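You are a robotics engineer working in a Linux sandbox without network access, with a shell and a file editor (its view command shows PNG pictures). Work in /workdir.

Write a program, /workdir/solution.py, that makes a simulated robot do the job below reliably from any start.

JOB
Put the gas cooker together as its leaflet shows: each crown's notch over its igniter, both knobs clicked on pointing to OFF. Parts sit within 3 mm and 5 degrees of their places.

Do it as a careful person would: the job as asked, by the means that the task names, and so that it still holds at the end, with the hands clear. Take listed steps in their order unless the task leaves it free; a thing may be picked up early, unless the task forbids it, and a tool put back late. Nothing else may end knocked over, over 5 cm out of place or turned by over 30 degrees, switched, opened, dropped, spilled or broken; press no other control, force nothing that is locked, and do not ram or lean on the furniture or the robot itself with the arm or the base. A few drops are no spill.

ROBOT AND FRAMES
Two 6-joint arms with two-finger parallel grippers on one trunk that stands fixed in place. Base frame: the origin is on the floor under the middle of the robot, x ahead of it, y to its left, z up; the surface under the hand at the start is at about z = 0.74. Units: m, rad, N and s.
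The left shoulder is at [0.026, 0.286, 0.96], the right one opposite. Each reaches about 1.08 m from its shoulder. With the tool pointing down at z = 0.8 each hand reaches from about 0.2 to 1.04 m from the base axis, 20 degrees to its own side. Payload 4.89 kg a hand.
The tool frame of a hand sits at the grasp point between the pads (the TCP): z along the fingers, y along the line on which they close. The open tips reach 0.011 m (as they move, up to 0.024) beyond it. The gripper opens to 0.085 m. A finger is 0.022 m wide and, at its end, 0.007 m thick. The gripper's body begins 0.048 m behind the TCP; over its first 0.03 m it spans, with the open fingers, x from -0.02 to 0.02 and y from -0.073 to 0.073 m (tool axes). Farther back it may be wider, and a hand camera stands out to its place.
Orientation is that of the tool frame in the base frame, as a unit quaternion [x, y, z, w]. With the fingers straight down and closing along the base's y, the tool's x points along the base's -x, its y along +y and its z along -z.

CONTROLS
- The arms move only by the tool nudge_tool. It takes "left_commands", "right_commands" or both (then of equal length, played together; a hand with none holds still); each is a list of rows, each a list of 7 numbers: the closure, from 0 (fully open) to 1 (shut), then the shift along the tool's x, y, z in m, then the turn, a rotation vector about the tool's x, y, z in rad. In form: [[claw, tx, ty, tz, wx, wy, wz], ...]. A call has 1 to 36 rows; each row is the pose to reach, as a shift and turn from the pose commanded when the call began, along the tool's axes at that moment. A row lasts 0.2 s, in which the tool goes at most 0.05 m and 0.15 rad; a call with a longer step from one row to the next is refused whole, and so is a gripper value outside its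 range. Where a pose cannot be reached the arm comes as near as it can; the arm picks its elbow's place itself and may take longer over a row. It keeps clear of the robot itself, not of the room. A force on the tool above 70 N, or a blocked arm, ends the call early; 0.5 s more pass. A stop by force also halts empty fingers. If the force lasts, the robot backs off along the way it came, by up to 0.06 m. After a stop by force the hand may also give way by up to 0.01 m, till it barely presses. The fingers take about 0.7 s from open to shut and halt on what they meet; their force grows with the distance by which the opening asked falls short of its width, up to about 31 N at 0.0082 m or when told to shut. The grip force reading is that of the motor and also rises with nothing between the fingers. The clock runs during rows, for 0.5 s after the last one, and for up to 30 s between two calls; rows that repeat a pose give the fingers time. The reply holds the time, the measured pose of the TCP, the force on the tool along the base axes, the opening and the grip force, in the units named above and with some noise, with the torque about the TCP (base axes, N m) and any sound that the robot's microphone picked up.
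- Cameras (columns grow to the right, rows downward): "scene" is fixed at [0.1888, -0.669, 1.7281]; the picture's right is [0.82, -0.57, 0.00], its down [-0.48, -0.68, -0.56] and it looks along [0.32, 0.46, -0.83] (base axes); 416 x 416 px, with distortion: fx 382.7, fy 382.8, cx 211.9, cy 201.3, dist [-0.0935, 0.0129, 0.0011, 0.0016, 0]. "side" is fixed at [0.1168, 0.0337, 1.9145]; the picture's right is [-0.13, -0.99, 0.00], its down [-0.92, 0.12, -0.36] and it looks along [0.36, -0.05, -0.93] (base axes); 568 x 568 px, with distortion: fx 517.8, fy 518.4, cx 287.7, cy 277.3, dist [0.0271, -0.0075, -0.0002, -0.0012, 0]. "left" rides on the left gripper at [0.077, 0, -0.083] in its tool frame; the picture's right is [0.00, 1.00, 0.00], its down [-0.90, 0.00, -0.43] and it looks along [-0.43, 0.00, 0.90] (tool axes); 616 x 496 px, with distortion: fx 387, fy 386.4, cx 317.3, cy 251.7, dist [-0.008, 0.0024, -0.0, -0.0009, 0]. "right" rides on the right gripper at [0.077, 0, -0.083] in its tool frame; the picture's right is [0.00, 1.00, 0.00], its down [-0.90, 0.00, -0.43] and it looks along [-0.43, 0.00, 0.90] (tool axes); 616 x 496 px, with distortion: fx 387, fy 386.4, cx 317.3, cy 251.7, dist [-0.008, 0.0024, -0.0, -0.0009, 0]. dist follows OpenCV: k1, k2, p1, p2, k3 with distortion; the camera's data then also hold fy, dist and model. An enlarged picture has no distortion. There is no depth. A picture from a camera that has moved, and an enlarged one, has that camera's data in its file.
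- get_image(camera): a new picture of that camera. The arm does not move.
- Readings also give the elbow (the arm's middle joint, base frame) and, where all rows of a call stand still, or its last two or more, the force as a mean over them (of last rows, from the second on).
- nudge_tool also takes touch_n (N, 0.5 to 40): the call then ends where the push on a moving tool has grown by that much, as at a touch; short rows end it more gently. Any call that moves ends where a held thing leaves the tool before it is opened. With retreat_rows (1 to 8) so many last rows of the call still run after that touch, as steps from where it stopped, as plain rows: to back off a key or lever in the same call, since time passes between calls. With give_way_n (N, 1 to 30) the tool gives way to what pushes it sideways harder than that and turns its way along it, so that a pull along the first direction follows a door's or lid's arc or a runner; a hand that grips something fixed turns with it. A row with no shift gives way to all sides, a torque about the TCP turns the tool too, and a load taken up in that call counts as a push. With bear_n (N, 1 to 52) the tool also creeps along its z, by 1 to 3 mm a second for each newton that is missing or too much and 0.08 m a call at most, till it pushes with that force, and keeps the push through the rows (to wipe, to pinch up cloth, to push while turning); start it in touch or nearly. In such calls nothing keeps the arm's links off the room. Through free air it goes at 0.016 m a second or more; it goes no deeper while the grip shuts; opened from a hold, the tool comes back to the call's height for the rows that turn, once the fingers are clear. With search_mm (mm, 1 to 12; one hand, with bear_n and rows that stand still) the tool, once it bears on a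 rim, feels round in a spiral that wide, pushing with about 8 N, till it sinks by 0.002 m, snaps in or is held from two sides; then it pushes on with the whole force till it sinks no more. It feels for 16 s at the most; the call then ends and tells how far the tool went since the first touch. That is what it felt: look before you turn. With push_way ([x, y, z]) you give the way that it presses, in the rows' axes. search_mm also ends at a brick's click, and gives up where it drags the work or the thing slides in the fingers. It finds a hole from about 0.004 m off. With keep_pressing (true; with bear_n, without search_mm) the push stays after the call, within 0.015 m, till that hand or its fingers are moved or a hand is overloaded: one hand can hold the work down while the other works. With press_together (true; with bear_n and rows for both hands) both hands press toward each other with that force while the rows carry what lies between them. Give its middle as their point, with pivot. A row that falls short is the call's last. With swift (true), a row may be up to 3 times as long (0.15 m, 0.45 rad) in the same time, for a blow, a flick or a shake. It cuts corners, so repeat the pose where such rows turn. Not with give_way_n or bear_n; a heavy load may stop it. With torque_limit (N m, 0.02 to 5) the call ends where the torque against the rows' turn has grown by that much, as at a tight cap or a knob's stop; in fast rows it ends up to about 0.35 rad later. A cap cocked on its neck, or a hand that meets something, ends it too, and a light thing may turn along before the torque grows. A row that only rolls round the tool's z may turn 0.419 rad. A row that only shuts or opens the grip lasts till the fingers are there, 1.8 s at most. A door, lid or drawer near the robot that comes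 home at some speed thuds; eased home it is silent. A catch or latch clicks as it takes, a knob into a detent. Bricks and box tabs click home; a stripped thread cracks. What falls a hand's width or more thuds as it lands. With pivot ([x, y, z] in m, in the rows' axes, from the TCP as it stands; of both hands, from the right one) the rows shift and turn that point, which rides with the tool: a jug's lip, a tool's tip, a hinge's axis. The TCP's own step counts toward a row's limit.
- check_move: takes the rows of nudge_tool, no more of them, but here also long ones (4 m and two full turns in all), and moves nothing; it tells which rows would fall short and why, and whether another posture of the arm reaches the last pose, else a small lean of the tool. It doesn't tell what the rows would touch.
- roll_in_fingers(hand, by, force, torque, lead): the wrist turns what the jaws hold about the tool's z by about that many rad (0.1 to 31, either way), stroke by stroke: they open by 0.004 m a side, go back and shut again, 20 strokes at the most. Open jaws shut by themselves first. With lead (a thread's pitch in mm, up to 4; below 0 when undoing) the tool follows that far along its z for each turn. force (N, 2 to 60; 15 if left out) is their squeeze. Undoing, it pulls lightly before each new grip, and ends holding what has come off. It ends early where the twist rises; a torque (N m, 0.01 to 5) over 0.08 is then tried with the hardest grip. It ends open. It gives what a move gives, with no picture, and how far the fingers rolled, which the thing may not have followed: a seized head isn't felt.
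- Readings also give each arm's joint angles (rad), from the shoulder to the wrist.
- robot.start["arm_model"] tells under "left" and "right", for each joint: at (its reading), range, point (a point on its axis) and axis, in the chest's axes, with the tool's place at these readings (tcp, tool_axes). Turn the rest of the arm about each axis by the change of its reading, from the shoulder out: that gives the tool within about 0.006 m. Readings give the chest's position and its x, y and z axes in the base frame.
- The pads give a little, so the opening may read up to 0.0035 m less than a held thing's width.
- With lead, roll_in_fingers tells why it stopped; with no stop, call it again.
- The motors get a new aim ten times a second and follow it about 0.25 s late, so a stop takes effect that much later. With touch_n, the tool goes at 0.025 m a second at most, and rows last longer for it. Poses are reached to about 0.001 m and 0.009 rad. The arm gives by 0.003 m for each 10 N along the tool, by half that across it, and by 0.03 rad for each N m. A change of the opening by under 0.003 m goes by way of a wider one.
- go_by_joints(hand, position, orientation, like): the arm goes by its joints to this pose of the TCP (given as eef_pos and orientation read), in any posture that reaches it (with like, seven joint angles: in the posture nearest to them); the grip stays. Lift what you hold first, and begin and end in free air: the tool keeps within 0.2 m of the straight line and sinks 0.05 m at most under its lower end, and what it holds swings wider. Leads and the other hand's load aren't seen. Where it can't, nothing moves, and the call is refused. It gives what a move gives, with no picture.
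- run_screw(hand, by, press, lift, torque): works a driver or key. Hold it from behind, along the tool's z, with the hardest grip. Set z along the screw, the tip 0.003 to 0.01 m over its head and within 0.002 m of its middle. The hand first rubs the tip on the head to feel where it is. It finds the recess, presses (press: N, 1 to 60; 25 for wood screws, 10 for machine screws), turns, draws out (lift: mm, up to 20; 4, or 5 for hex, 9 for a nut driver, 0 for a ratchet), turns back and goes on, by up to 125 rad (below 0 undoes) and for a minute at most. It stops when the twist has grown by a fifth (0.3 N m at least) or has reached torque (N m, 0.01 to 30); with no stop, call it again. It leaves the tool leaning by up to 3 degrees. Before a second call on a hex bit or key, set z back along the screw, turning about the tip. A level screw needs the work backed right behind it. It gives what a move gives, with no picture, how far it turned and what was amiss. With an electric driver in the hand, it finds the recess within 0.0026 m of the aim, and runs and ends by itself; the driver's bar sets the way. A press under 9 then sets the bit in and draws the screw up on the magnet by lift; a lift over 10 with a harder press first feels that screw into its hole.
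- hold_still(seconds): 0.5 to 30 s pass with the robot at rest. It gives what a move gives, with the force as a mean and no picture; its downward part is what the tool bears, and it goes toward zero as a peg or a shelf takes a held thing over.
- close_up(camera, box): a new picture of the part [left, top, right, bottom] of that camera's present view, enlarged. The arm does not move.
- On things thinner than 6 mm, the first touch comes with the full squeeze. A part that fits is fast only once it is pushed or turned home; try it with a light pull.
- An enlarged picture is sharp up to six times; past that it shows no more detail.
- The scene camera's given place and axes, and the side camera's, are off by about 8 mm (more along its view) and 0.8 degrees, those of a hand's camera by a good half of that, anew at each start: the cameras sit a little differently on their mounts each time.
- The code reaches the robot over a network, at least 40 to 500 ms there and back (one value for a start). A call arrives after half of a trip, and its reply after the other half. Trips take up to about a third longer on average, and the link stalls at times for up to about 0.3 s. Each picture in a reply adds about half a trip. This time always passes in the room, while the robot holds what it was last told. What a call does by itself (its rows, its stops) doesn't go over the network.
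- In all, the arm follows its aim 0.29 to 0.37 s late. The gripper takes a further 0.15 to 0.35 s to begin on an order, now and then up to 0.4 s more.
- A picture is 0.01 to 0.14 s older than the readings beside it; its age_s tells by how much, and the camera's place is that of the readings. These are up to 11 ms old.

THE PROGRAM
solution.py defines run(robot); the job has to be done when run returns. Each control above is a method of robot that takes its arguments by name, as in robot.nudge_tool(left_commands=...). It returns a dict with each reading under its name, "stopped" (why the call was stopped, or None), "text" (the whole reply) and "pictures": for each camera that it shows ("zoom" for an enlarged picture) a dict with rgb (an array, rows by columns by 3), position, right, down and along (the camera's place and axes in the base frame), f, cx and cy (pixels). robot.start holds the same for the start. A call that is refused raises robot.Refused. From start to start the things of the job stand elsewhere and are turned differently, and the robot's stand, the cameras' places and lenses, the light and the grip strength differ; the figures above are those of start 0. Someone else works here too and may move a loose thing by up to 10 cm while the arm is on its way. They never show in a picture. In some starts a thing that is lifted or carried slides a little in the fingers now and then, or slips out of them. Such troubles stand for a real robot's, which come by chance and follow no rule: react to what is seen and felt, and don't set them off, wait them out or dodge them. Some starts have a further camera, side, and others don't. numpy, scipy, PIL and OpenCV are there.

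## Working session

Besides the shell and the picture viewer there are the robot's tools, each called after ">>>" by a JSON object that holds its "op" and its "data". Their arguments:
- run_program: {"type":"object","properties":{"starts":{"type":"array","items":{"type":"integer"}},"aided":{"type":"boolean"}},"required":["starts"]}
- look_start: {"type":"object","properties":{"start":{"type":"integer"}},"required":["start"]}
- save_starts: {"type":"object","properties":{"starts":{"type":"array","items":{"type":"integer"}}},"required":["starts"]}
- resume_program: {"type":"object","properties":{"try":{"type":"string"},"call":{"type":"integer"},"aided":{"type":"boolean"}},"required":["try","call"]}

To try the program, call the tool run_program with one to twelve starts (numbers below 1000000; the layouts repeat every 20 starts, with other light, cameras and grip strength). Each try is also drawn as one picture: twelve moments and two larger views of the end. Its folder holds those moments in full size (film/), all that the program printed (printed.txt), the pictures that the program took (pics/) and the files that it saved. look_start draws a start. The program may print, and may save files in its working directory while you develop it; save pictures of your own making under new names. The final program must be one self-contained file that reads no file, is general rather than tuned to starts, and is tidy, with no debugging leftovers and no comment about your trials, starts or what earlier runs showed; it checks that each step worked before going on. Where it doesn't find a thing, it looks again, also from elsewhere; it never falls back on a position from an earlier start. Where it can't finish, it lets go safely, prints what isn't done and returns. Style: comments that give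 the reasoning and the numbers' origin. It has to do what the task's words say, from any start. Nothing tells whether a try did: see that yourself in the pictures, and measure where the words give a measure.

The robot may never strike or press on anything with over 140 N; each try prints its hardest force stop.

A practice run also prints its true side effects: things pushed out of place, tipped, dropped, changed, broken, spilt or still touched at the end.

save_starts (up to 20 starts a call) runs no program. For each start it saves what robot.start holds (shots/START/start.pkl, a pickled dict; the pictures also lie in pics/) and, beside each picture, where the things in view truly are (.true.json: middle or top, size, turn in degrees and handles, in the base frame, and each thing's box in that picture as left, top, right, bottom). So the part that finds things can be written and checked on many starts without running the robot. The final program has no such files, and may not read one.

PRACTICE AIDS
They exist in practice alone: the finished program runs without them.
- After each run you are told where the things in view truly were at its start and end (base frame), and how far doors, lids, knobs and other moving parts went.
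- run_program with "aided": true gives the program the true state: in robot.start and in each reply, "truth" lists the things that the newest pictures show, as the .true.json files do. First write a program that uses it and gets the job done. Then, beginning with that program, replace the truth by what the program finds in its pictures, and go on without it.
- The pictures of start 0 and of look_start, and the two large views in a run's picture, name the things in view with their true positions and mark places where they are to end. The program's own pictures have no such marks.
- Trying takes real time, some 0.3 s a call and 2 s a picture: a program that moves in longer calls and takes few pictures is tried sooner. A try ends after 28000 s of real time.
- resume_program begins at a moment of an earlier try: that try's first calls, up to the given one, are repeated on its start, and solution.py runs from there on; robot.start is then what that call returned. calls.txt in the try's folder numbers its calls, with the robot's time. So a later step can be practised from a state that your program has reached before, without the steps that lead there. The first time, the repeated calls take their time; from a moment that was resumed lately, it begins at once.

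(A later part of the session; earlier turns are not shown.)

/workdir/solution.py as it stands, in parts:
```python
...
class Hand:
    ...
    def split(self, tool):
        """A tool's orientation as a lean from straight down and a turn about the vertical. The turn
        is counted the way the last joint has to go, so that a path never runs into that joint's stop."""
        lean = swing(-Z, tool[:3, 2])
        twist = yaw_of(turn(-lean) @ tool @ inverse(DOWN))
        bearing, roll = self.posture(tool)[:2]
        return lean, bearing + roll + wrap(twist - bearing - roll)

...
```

>>> {"op": "run_program", "data": {"starts": [400,401,402,403,404,405,406,407,408,409]}}

```text
start 400: the program ran to its end; ended at 462 s after 247 calls; force stops 0; side effects: none; picture: runs/031_start400/film.png
truly, at the start (base frame, m): cooker body middle [0.504, -0.07, 0.788], turned -90.0 degrees; large drip pan middle [0.413, -0.479, 0.756], turned -56.0 degrees; large burner crown middle [0.501, -0.349, 0.76], turned 137.0 degrees; large cooker ring cap middle [0.595, -0.348, 0.756], turned -21.0 degrees; square cooker grid middle [0.645, -0.504, 0.772], turned 78.0 degrees; small drip pan middle [0.382, 0.323, 0.756], turned -170.0 degrees; small burner crown middle [0.519, 0.18, 0.76], turned -26.0 degrees; small cooker ring cap middle [0.691, 0.208, 0.756], turned 80.0 degrees; square cooker grid middle [0.643, 0.395, 0.772], turned 156.0 degrees; gas knob middle [0.677, 0.04, 0.754], turned -94.0 degrees; gas knob middle [0.392, 0.201, 0.762], turned -20.0 degrees; parts board middle [0.528, 0.276, 0.744], turned -88.0 degrees; parts board middle [0.503, -0.421, 0.744], turned -93.0 degrees; gas cooker leaflet middle [0.833, -0.061, 0.873],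 turned -87.0 degrees
truly, at the end (base frame, m): cooker body middle [0.504, -0.07, 0.788], turned -90.0 degrees; large drip pan middle [0.528, 0.022, 0.81], turned 4.0 degrees; large burner crown middle [0.528, 0.022, 0.826], turned -180.0 degrees; large cooker ring cap middle [0.528, 0.022, 0.839], turned 25.0 degrees; square cooker grid middle [0.528, -0.162, 0.83], turned 0.0 degrees; small drip pan middle [0.528, -0.162, 0.81], turned 160.0 degrees; small burner crown middle [0.528, -0.162, 0.826], turned -179.0 degrees; small cooker ring cap middle [0.529, -0.162, 0.839], turned 50.0 degrees; square cooker grid middle [0.527, 0.022, 0.83], turned 90.0 degrees; gas knob middle [0.405, -0.162, 0.818], turned -90.0 degrees; gas knob middle [0.405, 0.022, 0.818], turned -90.0 degrees; parts board middle [0.503, -0.421, 0.744], turned -93.0 degrees; parts board middle [0.528, 0.276, 0.744], turned -88.0 degrees
The cooker is put together.

start 401: the program ran to its end; ended at 561 s after 264 calls; force stops 0; side effects: none; picture: runs/031_start401/film.png
truly, at the start (base frame, m): cooker body middle [0.554, 0.03, 0.788], turned -90.0 degrees; large drip pan middle [0.44, -0.425, 0.756], turned -70.0 degrees; large burner crown middle [0.448, -0.238, 0.76], turned -146.0 degrees; large cooker ring cap middle [0.564, -0.249, 0.756], turned -105.0 degrees; square cooker grid middle [0.611, -0.404, 0.772], turned 83.0 degrees; small drip pan middle [0.401, 0.503, 0.756], turned 90.0 degrees; small burner crown middle [0.533, 0.459, 0.76], turned 2.0 degrees; small cooker ring cap middle [0.393, 0.332, 0.756], turned 38.0 degrees; square cooker grid middle [0.679, 0.464, 0.772], turned -99.0 degrees; gas knob middle [0.731, -0.118, 0.754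], turned 78.0 degrees; gas knob middle [0.653, 0.313, 0.762], turned -92.0 degrees; parts board middle [0.55, 0.399, 0.744], turned -88.0 degrees; parts board middle [0.556, -0.325, 0.744], turned -91.0 degrees; gas cooker leaflet middle [0.885, 0.014, 0.873], turned -91.0 degrees
truly, at the end (base frame, m): cooker body middle [0.554, 0.03, 0.788], turned -90.0 degrees; large drip pan middle [0.579, 0.122, 0.81], turned -25.0 degrees; large burner crown middle [0.578, 0.122, 0.826], turned 180.0 degrees; large cooker ring cap middle [0.579, 0.122, 0.839], turned -75.0 degrees; square cooker grid middle [0.578, -0.061, 0.83], turned 0.0 degrees; small drip pan middle [0.577, -0.061, 0.81], turned 29.0 degrees; small burner crown middle [0.579, -0.062, 0.826], turned 180.0 degrees; small cooker ring cap middle [0.579, -0.062, 0.839], turned -4.0 degrees; square cooker grid middle [0.578, 0.121, 0.83], turned 0.0 degrees; gas knob middle [0.455, -0.062, 0.818], turned -90.0 degrees; gas knob middle [0.455, 0.122, 0.818], turned -90.0 degrees; parts board middle [0.55, 0.399, 0.744], turned -88.0 degrees; parts board middle [0.556, -0.325, 0.744], turned -91.0 degrees
Trouble: the knob is no longer where it was seen.
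The cooker is put together.

start 402: the program ran to its end; ended at 463 s after 235 calls; force stops 0; side effects: none; picture: runs/031_start402/film.png
truly, at the start (base frame, m): cooker body middle [0.653, -0.036, 0.788], turned 5.0 degrees; large drip pan middle [0.508, -0.463, 0.756], turned 150.0 degrees; large burner crown middle [0.743, -0.365, 0.76], turned -99.0 degrees; large cooker ring cap middle [0.639, -0.317, 0.756], turned -90.0 degrees; square cooker grid middle [0.768, -0.515, 0.772], turned 72.0 degrees; small drip pan middle [0.608, 0.399, 0.755], turned -74.0 degrees; small burner crown middle [0.519, 0.2, 0.76], turned -64.0 degrees; small cooker ring cap middle [0.603, 0.205, 0.756], turned -13.0 degrees; square cooker grid middle [0.819, 0.318, 0.772], turned 94.0 degrees; gas knob middle [0.596, -0.231, 0.754], turned 146.0 degrees; gas knob middle [0.697, 0.275, 0.762], turned -100.0 degrees; parts board middle [0.654, 0.262, 0.744], turned -90.0 degrees; parts board middle [0.654, -0.402, 0.744], turned -90.0 degrees
truly, at the end (base frame, m): cooker body middle [0.653, -0.036, 0.788], turned 5.0 degrees; large drip pan middle [0.56, -0.021, 0.81], turned -175.0 degrees; large burner crown middle [0.559, -0.021, 0.826], turned -84.0 degrees; large cooker ring cap middle [0.56, -0.021, 0.839], turned -70.0 degrees; square cooker grid middle [0.742, -0.003, 0.83], turned 95.0 degrees; small drip pan middle [0.743, -0.003, 0.81], turned -114.0 degrees; small burner crown middle [0.742, -0.003, 0.826], turned -84.0 degrees; small cooker ring cap middle [0.742, -0.002, 0.839], turned -22.0 degrees; square cooker grid middle [0.559, -0.02, 0.83], turned 95.0 degrees; gas knob middle [0.57, -0.143, 0.818], turned 6.0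 degrees; gas knob middle [0.754, -0.126, 0.818], turned 5.0 degrees; parts board middle [0.654, -0.402, 0.744], turned -90.0 degrees; parts board middle [0.654, 0.262, 0.744], turned -90.0 degrees
The cooker is put together.

start 403: the program ran to its end; ended at 500 s after 254 calls; force stops 0; side effects: none; picture: runs/031_start403/film.png
truly, at the start (base frame, m): cooker body middle [0.654, -0.02, 0.788], turned -90.0 degrees; large drip pan middle [0.534, -0.485, 0.756], turned -79.0 degrees; large burner crown middle [0.544, -0.267, 0.76], turned -145.0 degrees; large cooker ring cap middle [0.639, -0.267, 0.756], turned -90.0 degrees; square cooker grid middle [0.749, -0.432, 0.772], turned 93.0 degrees; small drip pan middle [0.541, 0.395, 0.756], turned 98.0 degrees; small burner crown middle [0.532, 0.243, 0.76], turned -6.0 degrees; small cooker ring cap middle [0.656, 0.265, 0.756], turned -75.0 degrees; square cooker grid middle [0.714, 0.45, 0.772], turned 112.0 degrees; gas knob middle [0.72, -0.289, 0.762], turned 78.0 degrees; gas knob middle [0.907, 0.317, 0.754], turned -166.0 degrees; parts board middle [0.654, -0.352, 0.744], turned -90.0 degrees; parts board middle [0.673, 0.335, 0.744], turned -87.0 degrees
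truly, at the end (base frame, m): cooker body middle [0.654, -0.02, 0.788], turned -90.0 degrees; large drip pan middle [0.679, 0.071, 0.81], turned -34.0 degrees; large burner crown middle [0.679, 0.072, 0.826], turned 180.0 degrees; large cooker ring cap middle [0.679, 0.072, 0.839], turned -120.0 degrees; square cooker grid middle [0.678, -0.112, 0.83], turned 90.0 degrees; small drip pan middle [0.678, -0.111, 0.81], turned 51.0 degrees; small burner crown middle [0.678, -0.113, 0.826], turned 180.0 degrees; small cooker ring cap middle [0.679, -0.113, 0.839], turned -110.0 degrees; square cooker grid middle [0.677, 0.072, 0.83], turned -180.0 degrees; gas knob middle [0.555, 0.072, 0.818], turned -90.0 degrees; gas knob middle [0.555, -0.112, 0.818], turned -90.0 degrees; parts board middle [0.654, -0.352, 0.744], turned -90.0 degrees; parts board middle [0.673, 0.335, 0.744], turned -87.0 degrees
The cooker is put together.

start 404: the program ran to its end; ended at 580 s after 270 calls; force stops 0; side effects: none; picture: runs/031_start404/film.png
truly, at the start (base frame, m): cooker body middle [0.604, -0.07, 0.788], turned -90.0 degrees; large drip pan middle [0.49, -0.495, 0.756], turned -170.0 degrees; large burner crown middle [0.702, -0.394, 0.76], turned -10.0 degrees; large cooker ring cap middle [0.554, -0.379, 0.756], turned -83.0 degrees; square cooker grid middle [0.649, -0.532, 0.772], turned 1.0 degrees; small drip pan middle [0.506, 0.37, 0.756], turned -79.0 degrees; small burner crown middle [0.435, 0.22, 0.76], turned 11.0 degrees; small cooker ring cap middle [0.624, 0.218, 0.756], turned -75.0 degrees; square cooker grid middle [0.733, 0.364, 0.772], turned -36.0 degrees; gas knob middle [0.48, -0.377, 0.762], turned 2.0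 degrees; gas knob middle [0.738, 0.183, 0.762], turned 168.0 degrees; parts board middle [0.598, 0.278, 0.744], turned -95.0 degrees; parts board middle [0.604, -0.402, 0.744], turned -90.0 degrees
truly, at the end (base frame, m): cooker body middle [0.604, -0.07, 0.788], turned -90.0 degrees; large drip pan middle [0.628, 0.023, 0.81], turned -103.0 degrees; large burner crown middle [0.627, 0.022, 0.826], turned 180.0 degrees; large cooker ring cap middle [0.627, 0.022, 0.839], turned -53.0 degrees; square cooker grid middle [0.627, -0.162, 0.83], turned -90.0 degrees; small drip pan middle [0.629, -0.162, 0.81], turned -110.0 degrees; small burner crown middle [0.628, -0.162, 0.826], turned -180.0 degrees; small cooker ring cap middle [0.628, -0.162, 0.839], turned -103.0 degrees; square cooker grid middle [0.628, 0.022, 0.83], turned 90.0 degrees; gas knob middle [0.505, -0.162, 0.818], turned -90.0 degrees; gas knob middle [0.505, 0.022, 0.818], turned -90.0 degrees; parts board middle [0.598, 0.278, 0.744], turned -95.0 degrees; parts board middle [0.604, -0.402, 0.744], turned -90.0 degrees
Trouble: the small drip pan slipped out of the fingers.
Trouble: the small crown is no longer where it was seen.
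The cooker is put together.

start 405: the program ran to its end; ended at 489 s after 265 calls; force stops 0; side effects: none; picture: runs/031_start405/film.png
truly, at the start (base frame, m): cooker body middle [0.604, -0.02, 0.788], turned -90.0 degrees; large drip pan middle [0.487, -0.388, 0.756], turned -18.0 degrees; large burner crown middle [0.507, -0.267, 0.76], turned 75.0 degrees; large cooker ring cap middle [0.589, -0.267, 0.756], turned -90.0 degrees; square cooker grid middle [0.743, -0.366, 0.776], turned 142.0 degrees; small drip pan middle [0.502, 0.406, 0.756], turned -9.0 degrees; small burner crown middle [0.514, 0.273, 0.76], turned 40.0 degrees; small cooker ring cap middle [0.618, 0.27, 0.756], turned -160.0 degrees; square cooker grid middle [0.74, 0.451, 0.772], turned -70.0 degrees; gas knob middle [0.78, -0.085, 0.754], turned 89.0 degrees; gas knob middle [0.705, 0.27, 0.762], turned -178.0 degrees; parts board middle [0.634, 0.342, 0.744], turned -84.0 degrees; parts board middle [0.604, -0.352, 0.744], turned -90.0 degrees
truly, at the end (base frame, m): cooker body middle [0.604, -0.02, 0.788], turned -90.0 degrees; large drip pan middle [0.628, 0.073, 0.81], turned 40.0 degrees; large burner crown middle [0.628, 0.072, 0.826], turned -180.0 degrees; large cooker ring cap middle [0.628, 0.072, 0.839], turned -120.0 degrees; square cooker grid middle [0.629, -0.112, 0.83], turned -180.0 degrees; small drip pan middle [0.628, -0.113, 0.81], turned -39.0 degrees; small burner crown middle [0.628, -0.112, 0.826], turned -180.0 degrees; small cooker ring cap middle [0.628, -0.112, 0.839], turned 176.0 degrees; square cooker grid middle [0.628, 0.071, 0.83], turned 0.0 degrees; gas knob middle [0.505, -0.112, 0.818], turned -91.0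 degrees; gas knob middle [0.505, 0.072, 0.818], turned -90.0 degrees; parts board middle [0.604, -0.352, 0.744], turned -90.0 degrees; parts board middle [0.634, 0.342, 0.744], turned -84.0 degrees
Trouble: the fingers did not get down to the small drip pan.
The cooker is put together.

start 406: the program ran to its end; ended at 559 s after 284 calls; force stops 0; side effects: none; picture: runs/031_start406/film.png
truly, at the start (base frame, m): cooker body middle [0.554, -0.07, 0.788], turned -90.0 degrees; large drip pan middle [0.41, -0.533, 0.754], turned -170.0 degrees; large burner crown middle [0.378, -0.329, 0.757], turned 172.0 degrees; large cooker ring cap middle [0.539, -0.317, 0.756], turned -90.0 degrees; square cooker grid middle [0.608, -0.451, 0.776], turned -76.0 degrees; small drip pan middle [0.489, 0.395, 0.756], turned -82.0 degrees; small burner crown middle [0.464, 0.172, 0.76], turned 98.0 degrees; small cooker ring cap middle [0.439, 0.29, 0.756], turned 75.0 degrees; square cooker grid middle [0.669, 0.351, 0.772], turned 122.0 degrees; gas knob middle [0.743, -0.342, 0.754], turned 127.0 degrees; gas knob middle [0.692, 0.17, 0.762], turned -113.0 degrees; parts board middle [0.554, -0.402, 0.744], turned -90.0 degrees; parts board middle [0.56, 0.273, 0.744], turned -92.0 degrees
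truly, at the end (base frame, m): cooker body middle [0.554, -0.07, 0.788], turned -90.0 degrees; large drip pan middle [0.579, 0.022, 0.81], turned -110.0 degrees; large burner crown middle [0.578, 0.022, 0.826], turned -180.0 degrees; large cooker ring cap middle [0.578, 0.022, 0.839], turned 0.0 degrees; square cooker grid middle [0.579, -0.162, 0.83], turned -90.0 degrees; small drip pan middle [0.578, -0.162, 0.81], turned -127.0 degrees; small burner crown middle [0.578, -0.162, 0.826], turned 179.0 degrees; small cooker ring cap middle [0.579, -0.163, 0.839], turned 29.0 degrees; square cooker grid middle [0.578, 0.021, 0.83], turned 180.0 degrees; gas knob middle [0.455, -0.162, 0.818], turned -89.0 degrees; gas knob middle [0.455, 0.022, 0.818], turned -90.0 degrees; parts board middle [0.554, -0.402, 0.744], turned -90.0 degrees; parts board middle [0.56, 0.273, 0.744], turned -92.0 degrees
Trouble: the small crown is no longer where it was seen.
The cooker is put together.

start 407: the program ran to its end; ended at 62 s after 31 calls; force stops 0; side effects: none; picture: runs/031_start407/film.png
truly, at the start (base frame, m): cooker body middle [0.508, 0.072, 0.788], turned -174.0 degrees; large drip pan middle [0.387, -0.393, 0.755], turned -77.0 degrees; large burner crown middle [0.36, -0.251, 0.76], turned 42.0 degrees; large cooker ring cap middle [0.536, -0.196, 0.756], turned 79.0 degrees; square cooker grid middle [0.573, -0.345, 0.772], turned 75.0 degrees; small drip pan middle [0.389, 0.521, 0.756], turned -104.0 degrees; small burner crown middle [0.455, 0.273, 0.752], turned -149.0 degrees; small cooker ring cap middle [0.533, 0.345, 0.756], turned -144.0 degrees; square cooker grid middle [0.548, 0.539, 0.772], turned 93.0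 degrees; gas knob middle [0.645, -0.183, 0.762], turned -74.0 degrees; gas knob middle [0.673, 0.347, 0.762], turned -67.0 degrees; parts board middle [0.521, 0.417, 0.744], turned -87.0 degrees; parts board middle [0.504, -0.252, 0.744], turned -90.0 degrees; gas cooker leaflet middle [0.837, 0.099, 0.873], turned -91.0 degrees
truly, at the end (base frame, m): cooker body middle [0.508, 0.072, 0.788], turned -174.0 degrees; large drip pan middle [0.387, -0.393, 0.755], turned -77.0 degrees; large burner crown middle [0.36, -0.251, 0.76], turned 42.0 degrees; large cooker ring cap middle [0.536, -0.196, 0.756], turned 79.0 degrees; square cooker grid middle [0.573, -0.345, 0.772], turned 75.0 degrees; small drip pan middle [0.389, 0.521, 0.756], turned -104.0 degrees; small burner crown middle [0.455, 0.273, 0.752], turned -149.0 degrees; small cooker ring cap middle [0.533, 0.345, 0.756], turned -144.0 degrees; square cooker grid middle [0.548, 0.539, 0.772], turned 93.0 degrees; gas knob middle [0.645, -0.183, 0.762], turned -74.0 degrees; gas knob middle [0.673, 0.347, 0.762], turned -67.0 degrees; parts board middle [0.521, 0.417, 0.744], turned -87.0 degrees; parts board middle [0.504, -0.252, 0.744], turned -90.0 degrees
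Stopped: the cooker was not found.
Not done: large drip pan, small drip pan, large crown, small crown, large cap, small cap, grid of the large burner, grid of the small burner, knob of the large burner, knob of the small burner.

start 408: the program ran to its end; ended at 467 s after 239 calls; force stops 0; side effects: none; picture: runs/031_start408/film.png
truly, at the start (base frame, m): cooker body middle [0.604, -0.07, 0.788], turned -90.0 degrees; large drip pan middle [0.486, -0.526, 0.756], turned -63.0 degrees; large burner crown middle [0.519, -0.324, 0.76], turned -146.0 degrees; large cooker ring cap middle [0.637, -0.36, 0.756], turned -69.0 degrees; square cooker grid middle [0.701, -0.542, 0.772], turned -14.0 degrees; small drip pan middle [0.531, 0.397, 0.756], turned -135.0 degrees; small burner crown middle [0.704, 0.223, 0.76], turned -160.0 degrees; small cooker ring cap middle [0.573, 0.22, 0.756], turned -95.0 degrees; square cooker grid middle [0.752, 0.348, 0.772], turned 82.0 degrees; gas knob middle [0.78, -0.287, 0.762], turned -42.0 degrees; gas knob middle [0.751, 0.157, 0.762], turned -24.0 degrees; parts board middle [0.627, -0.412, 0.744], turned -91.0 degrees; parts board middle [0.612, 0.267, 0.744], turned -91.0 degrees
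truly, at the end (base frame, m): cooker body middle [0.604, -0.07, 0.788], turned -90.0 degrees; large drip pan middle [0.629, 0.022, 0.81], turned 5.0 degrees; large burner crown middle [0.627, 0.022, 0.826], turned -180.0 degrees; large cooker ring cap middle [0.627, 0.022, 0.839], turned -39.0 degrees; square cooker grid middle [0.627, -0.162, 0.83], turned -90.0 degrees; small drip pan middle [0.629, -0.162, 0.81], turned -149.0 degrees; small burner crown middle [0.628, -0.162, 0.826], turned 180.0 degrees; small cooker ring cap middle [0.629, -0.162, 0.839], turned -125.0 degrees; square cooker grid middle [0.627, 0.021, 0.83], turned -180.0 degrees; gas knob middle [0.505, -0.162, 0.818], turned -90.0 degrees; gas knob middle [0.505, 0.022, 0.818], turned -90.0 degrees; parts board middle [0.612, 0.267, 0.744], turned -91.0 degrees; parts board middle [0.627, -0.412, 0.744], turned -91.0 degrees
The cooker is put together.

start 409: the program ran to its end; ended at 576 s after 267 calls; force stops 0; side effects: none; picture: runs/031_start409/film.png
truly, at the start (base frame, m): cooker body middle [0.604, 0.03, 0.788], turned -90.0 degrees; large drip pan middle [0.513, -0.421, 0.756], turned 125.0 degrees; large burner crown middle [0.454, -0.259, 0.76], turned -25.0 degrees; large cooker ring cap middle [0.592, -0.254, 0.756], turned 22.0 degrees; square cooker grid middle [0.722, -0.398, 0.772], turned -158.0 degrees; small drip pan middle [0.472, 0.399, 0.756], turned 167.0 degrees; small burner crown middle [0.428, 0.262, 0.755], turned 4.0 degrees; small cooker ring cap middle [0.632, 0.319, 0.756], turned -128.0 degrees; square cooker grid middle [0.735, 0.48, 0.772], turned -178.0 degrees; gas knob middle [0.782, -0.225, 0.754], turned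 26.0 degrees; gas knob middle [0.779, 0.275, 0.759], turned 65.0 degrees; parts board middle [0.604, -0.33, 0.744], turned -84.0 degrees; parts board middle [0.604, 0.362, 0.744], turned -90.0 degrees
truly, at the end (base frame, m): cooker body middle [0.604, 0.03, 0.788], turned -90.0 degrees; large drip pan middle [0.629, 0.122, 0.81], turned 170.0 degrees; large burner crown middle [0.628, 0.122, 0.826], turned 179.0 degrees; large cooker ring cap middle [0.628, 0.121, 0.839], turned 52.0 degrees; square cooker grid middle [0.628, -0.061, 0.83], turned 90.0 degrees; small drip pan middle [0.628, -0.063, 0.81], turned 123.0 degrees; small burner crown middle [0.628, -0.062, 0.826], turned -180.0 degrees; small cooker ring cap middle [0.628, -0.062, 0.839], turned -158.0 degrees; square cooker grid middle [0.629, 0.122, 0.83], turned -90.0 degrees; gas knob middle [0.505, 0.122, 0.818], turned -90.0 degrees; gas knob middle [0.505, -0.062, 0.818], turned -90.0 degrees; parts board middle [0.604, 0.362, 0.744], turned -90.0 degrees; parts board middle [0.604, -0.33, 0.744], turned -84.0 degrees
The cooker is put together.
```

```bash
cd /workdir; cp solution.py final_v1.py; ls runs/031_start407 runs/031_start407/pics | head -50; cut -c1-120 runs/031_start407/calls.txt | head -40; python3 - <<'EOF'
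import cv2,glob,numpy as np
fs=sorted(glob.glob('/workdir/runs/031_start407/pics/*.png'))
fs=[f for f in fs if 'left' in f or 'right' in f][-12:]
ims=[]
for f in fs:
    im=cv2.resize(cv2.imread(f),(400,322)); cv2.putText(im,f.split('/')[-1],(5,20),0,.6,(0,0,255),2); ims.append(im)
while len(ims)%4: ims.append(ims[0]*0)
cv2.imwrite('/workdir/v/p1.png',np.vstack([np.hstack(ims[i:i+4]) for i in range(0,len(ims),4)]))
EOF
```

```text
runs/031_start407:
calls.txt
film
film.png
pics
printed.txt
solution.py

runs/031_start407/pics:
000_left.json
000_left.png
000_right.json
000_right.png
000_scene.json
000_scene.png
000_side.json
000_side.png
004_left.json
004_left.png
006_left.json
006_left.png
010_right.json
010_right.png
013_right.json
013_right.png
017_left.json
017_left.png
019_left.json
019_left.png
023_right.json
023_right.png
026_right.json
026_right.png
030_left.json
030_left.png
032_left.json
032_left.png
036_right.json
036_right.png
039_right.json
039_right.png
1 2.8 s nudge_tool
2 5.8 s nudge_tool
3 6.1 s get_image
4 8.7 s nudge_tool
5 9.0 s get_image
6 12.3 s nudge_tool
7 14.9 s nudge_tool
8 15.3 s get_image
9 17.7 s nudge_tool
10 18.0 s get_image
11 22.4 s nudge_tool
12 25.0 s nudge_tool
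13 25.4 s get_image
14 27.8 s nudge_tool
15 28.1 s get_image
16 31.2 s nudge_tool
17 33.8 s nudge_tool
18 34.2 s get_image
19 36.5 s nudge_tool
20 36.9 s get_image
21 41.0 s nudge_tool
22 43.8 s nudge_tool
23 44.2 s get_image
24 46.8 s nudge_tool
25 47.2 s get_image
26 50.8 s nudge_tool
27 53.6 s nudge_tool
28 53.9 s get_image
29 56.5 s nudge_tool
30 56.8 s get_image
31 61.6 s nudge_tool
```

View /workdir/v/p1.png

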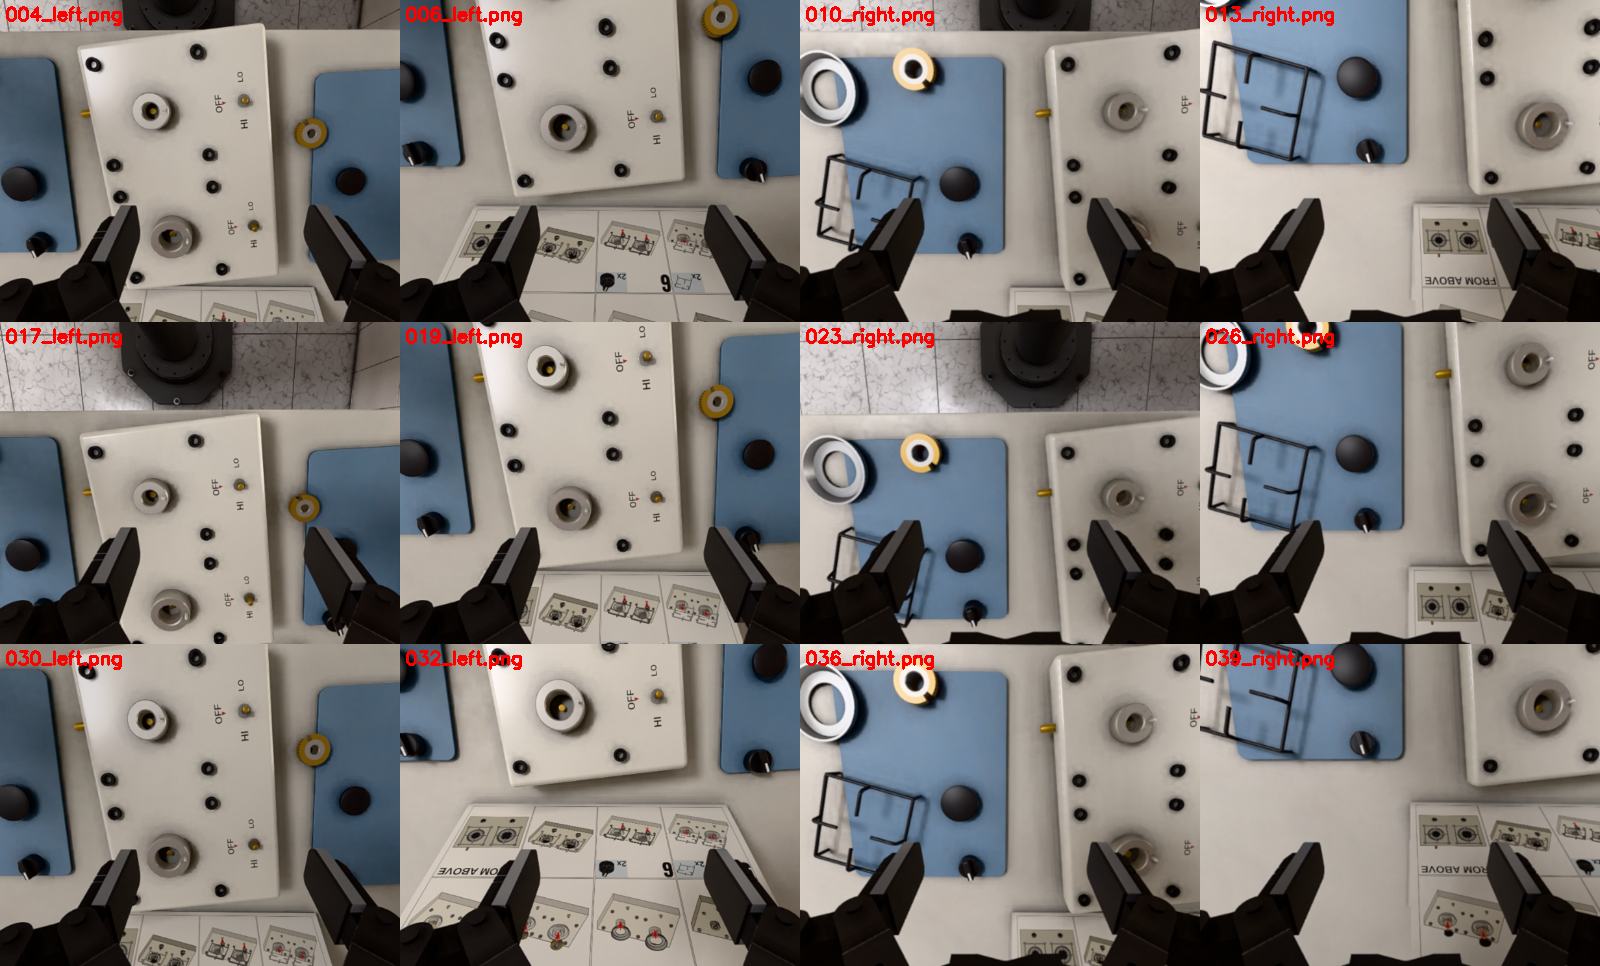

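```bash
cd /workdir && ls && grep -n "def find_cooker" -A 70 src/g_job.py && cat dbg.py
```

```text
__pycache__
ba.py
ba2.py
built.py
cal007.pkl
cases.py
data.py
dbg.py
dev_film.py
dev_flip.py
dev_perch.py
dev_plan.py
dev_resume.py
dev_scatter.py
dev_slip.py
dev_stress.py
dev_wall.py
devtail.py
e1.py
ed.py
ex1.py
ex2.py
ex3.py
ex4.py
ex5.py
final_v1.py
he0.npy
lg.sh
lib0.py
meas.py
mk.sh
mkres.py
mont.py
pics
release.sh
runs
scan.py
shelf.py
shots
solution.py
src
src_v1
src_v2
src_v3
src_v4
src_v5
start0
t1.py
t10.py
t11.py
t12.py
t13.py
t14.py
t15.py
t16.py
t17.py
t18.py
t19.py
t2.py
t20.py
t21.py
t22.py
t23.py
t24.py
t25.py
t26.py
t27.py
t28.py
t29.py
t3.py
t30.py
t31.py
t32.py
t33.py
t34.py
t35.py
t36.py
t37.py
t38.py
t4.py
t5.py
t6.py
t7.py
t8.py
t9.py
tidy1.py
tidy2.py
tidy3.py
tidy4.py
truthlib.py
tumble_dev.py
v
175:    def find_cooker(self):
176-        """Find the cooker, and measure it and each camera's mount. Gives the pictures taken."""
177-        views = {hand: [] for hand in self.hands}
178-        for rows in ((0.42, 0.58), (0.33, 0.5), (0.46, 0.66)):
179-            for hand in self.hands:
180-                views[hand] += self.overviews(hand, rows)
181-            score, guess = sweep(COOKER, sum(views.values(), []), TABLE + PLATE_HEIGHT, 1)[0]
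182-            if score < 0.4:
183-                continue
184-            self.cooker = guess
185-            if all(self.measure_cooker(hand, guess, views[hand]) for hand in self.hands[::-1]):
186-                self.set_cooker(face_cooker(self.hands[1].cooker, sum(views.values(), [])))
187-                return sum(views.values(), [])
188-            self.cooker = None
189-        raise Missing('the cooker was not found')
190-
191-    def measure_cooker(self, hand, guess, views):
192-        """Only turning the camera tells its mount's error from the cooker's place, so look from three sides."""
193-        for yaw, slant in ((0, 35), (75, 15), (-75, 15)):
194-            eye = guess[:3, 3] + 0.29 * (Z * np.cos(slant * DEG) - heading(yaw * DEG) * np.sin(slant * DEG))
195-            views.append(self.view_from(hand, eye, (slant + 6) * DEG, yaw * DEG))
196-        hand.mount, hand.cooker, miss = calibrate(guess, views)
197-        if miss is None or miss > 0.6:  # twice what the pictures' grain explains
198-            return False
199-        gains = colour_gains(hand.cooker, views)
200-        hand.gains = hand.gains * gains
201-        for view in views:
202-            view.tint(gains)
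203-        return True
204-
205-    def follow_cooker(self, hand, view, resting=()):
206-        """Tell by its sockets whether the cooker has moved, and measure it anew if so."""
207-        def shifted(pose):
208-            return norm(apply(pose, SOCKETS) - apply(hand.cooker, SOCKETS)).max() > 2 * MM
209-
210-        view = view.without([hull for part in self.fitted + list(resting) for hull in part.hulls()])
211-        match, pose = settle(COOKER, hand.cooker, [view], 3, spread((2, 2, FIXED), (FIXED, FIXED, FIXED)))
212-        note('sockets', match, agreement(COOKER, pose, view)[1], pose[:3, 3] - hand.cooker[:3, 3])
213-        if agreement(COOKER, pose, view)[1] < 0.12 or (match > 0.35 and not shifted(pose)):
214-            return False
215-        views = self.overviews(hand, self.middle()[0] - np.array([0.15, 0]))
216-        guesses = [hand.cooker] + [guess for _, guess in sweep(COOKER, views, hand.cooker[2, 3], 3)]
217-        match, pose = highest(settle(COOKER, guess, views, 9, FLAT) for guess in guesses)
218-        pose = max((pose, pose @ turn(Z * np.pi)), key=lambda way: way[:3, 0] @ hand.cooker[:3, 0])
219-        note('cooker again', match, pose, hand.cooker)
220-        if match < 0.35 or not shifted(pose):
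221-            return False
222-        move = pose @ inverse(hand.cooker)
223-        for each in self.hands:
224-            each.cooker = move @ each.cooker
225-        self.set_cooker(move @ self.cooker)
226-        return True
227-
228-    # ----- the loose parts -----
229-
230-    def rivals(self, part):
231-        """Other sightings that would be the same thing: at the same spot, and alike in colour and size."""
232-        return [other for other in self.loose if other is not part and other.shape.cue == part.shape.cue
233-                and 0.5 < other.shape.width / part.shape.width < 2
234-                and norm((other.middle - part.middle)[:2]) < 0.3 * max(other.shape.width, part.shape.width)]
235-
236-    def remember(self, part):
237-        """Keep a sighting, unless a surer one says that something else lies there."""
238-        rivals = self.rivals(part)
239-        if all(other.sure < max(part.sure, LIKELY) or other.shape is part.shape for other in rivals):
240-            self.loose = [other for other in self.loose if other not in rivals or part.sure < LIKELY] + [part]
241-
242-    def forget(self, part):
243-        self.loose = [other for other in self.loose if other is not part]
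244-
245-    def survey(self, shapes, views=()):
import glob,pickle,numpy as np,cv2,time,sys
from mont import mont
from data import load
import os
_src=''.join(open(f).read() for f in sorted(glob.glob('/workdir/src/*.py')))
_src+='\ndef note(*a,**k): pass\n'
if open('/workdir/built.py').read()!=_src: open('/workdir/built.py','w').write(_src)
from built import *
np.set_printoptions(precision=4,suppress=True,linewidth=170)
CAMT=frame(np.array([[0,1,0],[-.9026,0,-.4305],[-.4305,0,.9026]]).T,[0.077,0,-0.083]); CAMT[:3,:3]=Rotation.from_matrix(CAMT[:3,:3]).as_matrix()
def old_view(p,mount,w):
    ax=np.column_stack([p[k] for k in('right','down','along')])
    return View(p,frame(Rotation.from_matrix(ax).as_matrix(),p['position'])@inverse(CAMERA_ON_TOOL),mount,w)
def mnt(he): return shift(he[:3])@turn(he[3:])
def draw(view,items,zoom=1,crop=None,gain=1.0,mask=False):
    im=np.clip(255*(view.rgb/255)**(1/gain),0,255).astype(np.uint8)[:,:,::-1].copy()
    if mask: im[view.hidden>0]=im[view.hidden>0]//2+np.uint8([60,0,60])
    o=np.zeros(2)
    if crop is not None:
        c=view.project(crop[0]); h=int(crop[1]*view.scale(crop[0])); o=np.round(c-h).astype(int)
        im=cv2.warpAffine(im,np.float32([[1,0,-o[0]],[0,1,-o[1]]]),(2*h,2*h)); zoom=crop[2]/(2*h)
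    im=cv2.resize(im,None,fx=zoom,fy=zoom,interpolation=cv2.INTER_CUBIC)
    for shape,pose in items:
        for cue,P,n in contours(shape,pose,view)[0]:
            for q in (view.project(P)-o+.5)*zoom-.5: cv2.circle(im,tuple(np.round(q*4).astype(int)),3,(0,0,255),-1,cv2.LINE_AA,2)
        if shape.kind in('crown','knob'):
            a=(view.project(apply(pose,[[0,0,shape.height],[shape.width/2,0,shape.height]]))-o+.5)*zoom-.5
            cv2.line(im,tuple(a[0].astype(int)),tuple(a[1].astype(int)),(0,255,0),1)
    return im
SHAPES={s.name:s for s in [*PANS.values(),*CROWNS.values(),*CAPS.values(),GRID,KNOB]}
def RV(run,n):
    d=glob.glob(f'/workdir/runs/{run}')[0]; p=load(f'{d}/v{n:03d}.pkl'); v=View(p,p['tool'],p['mount'],p['w'],p.get('gains',1.0)); v.p=p
    if p['load']: v.shape=SHAPES[p['load'][0]]; v.guess=p['tool']@p['load'][1]
    return v
```

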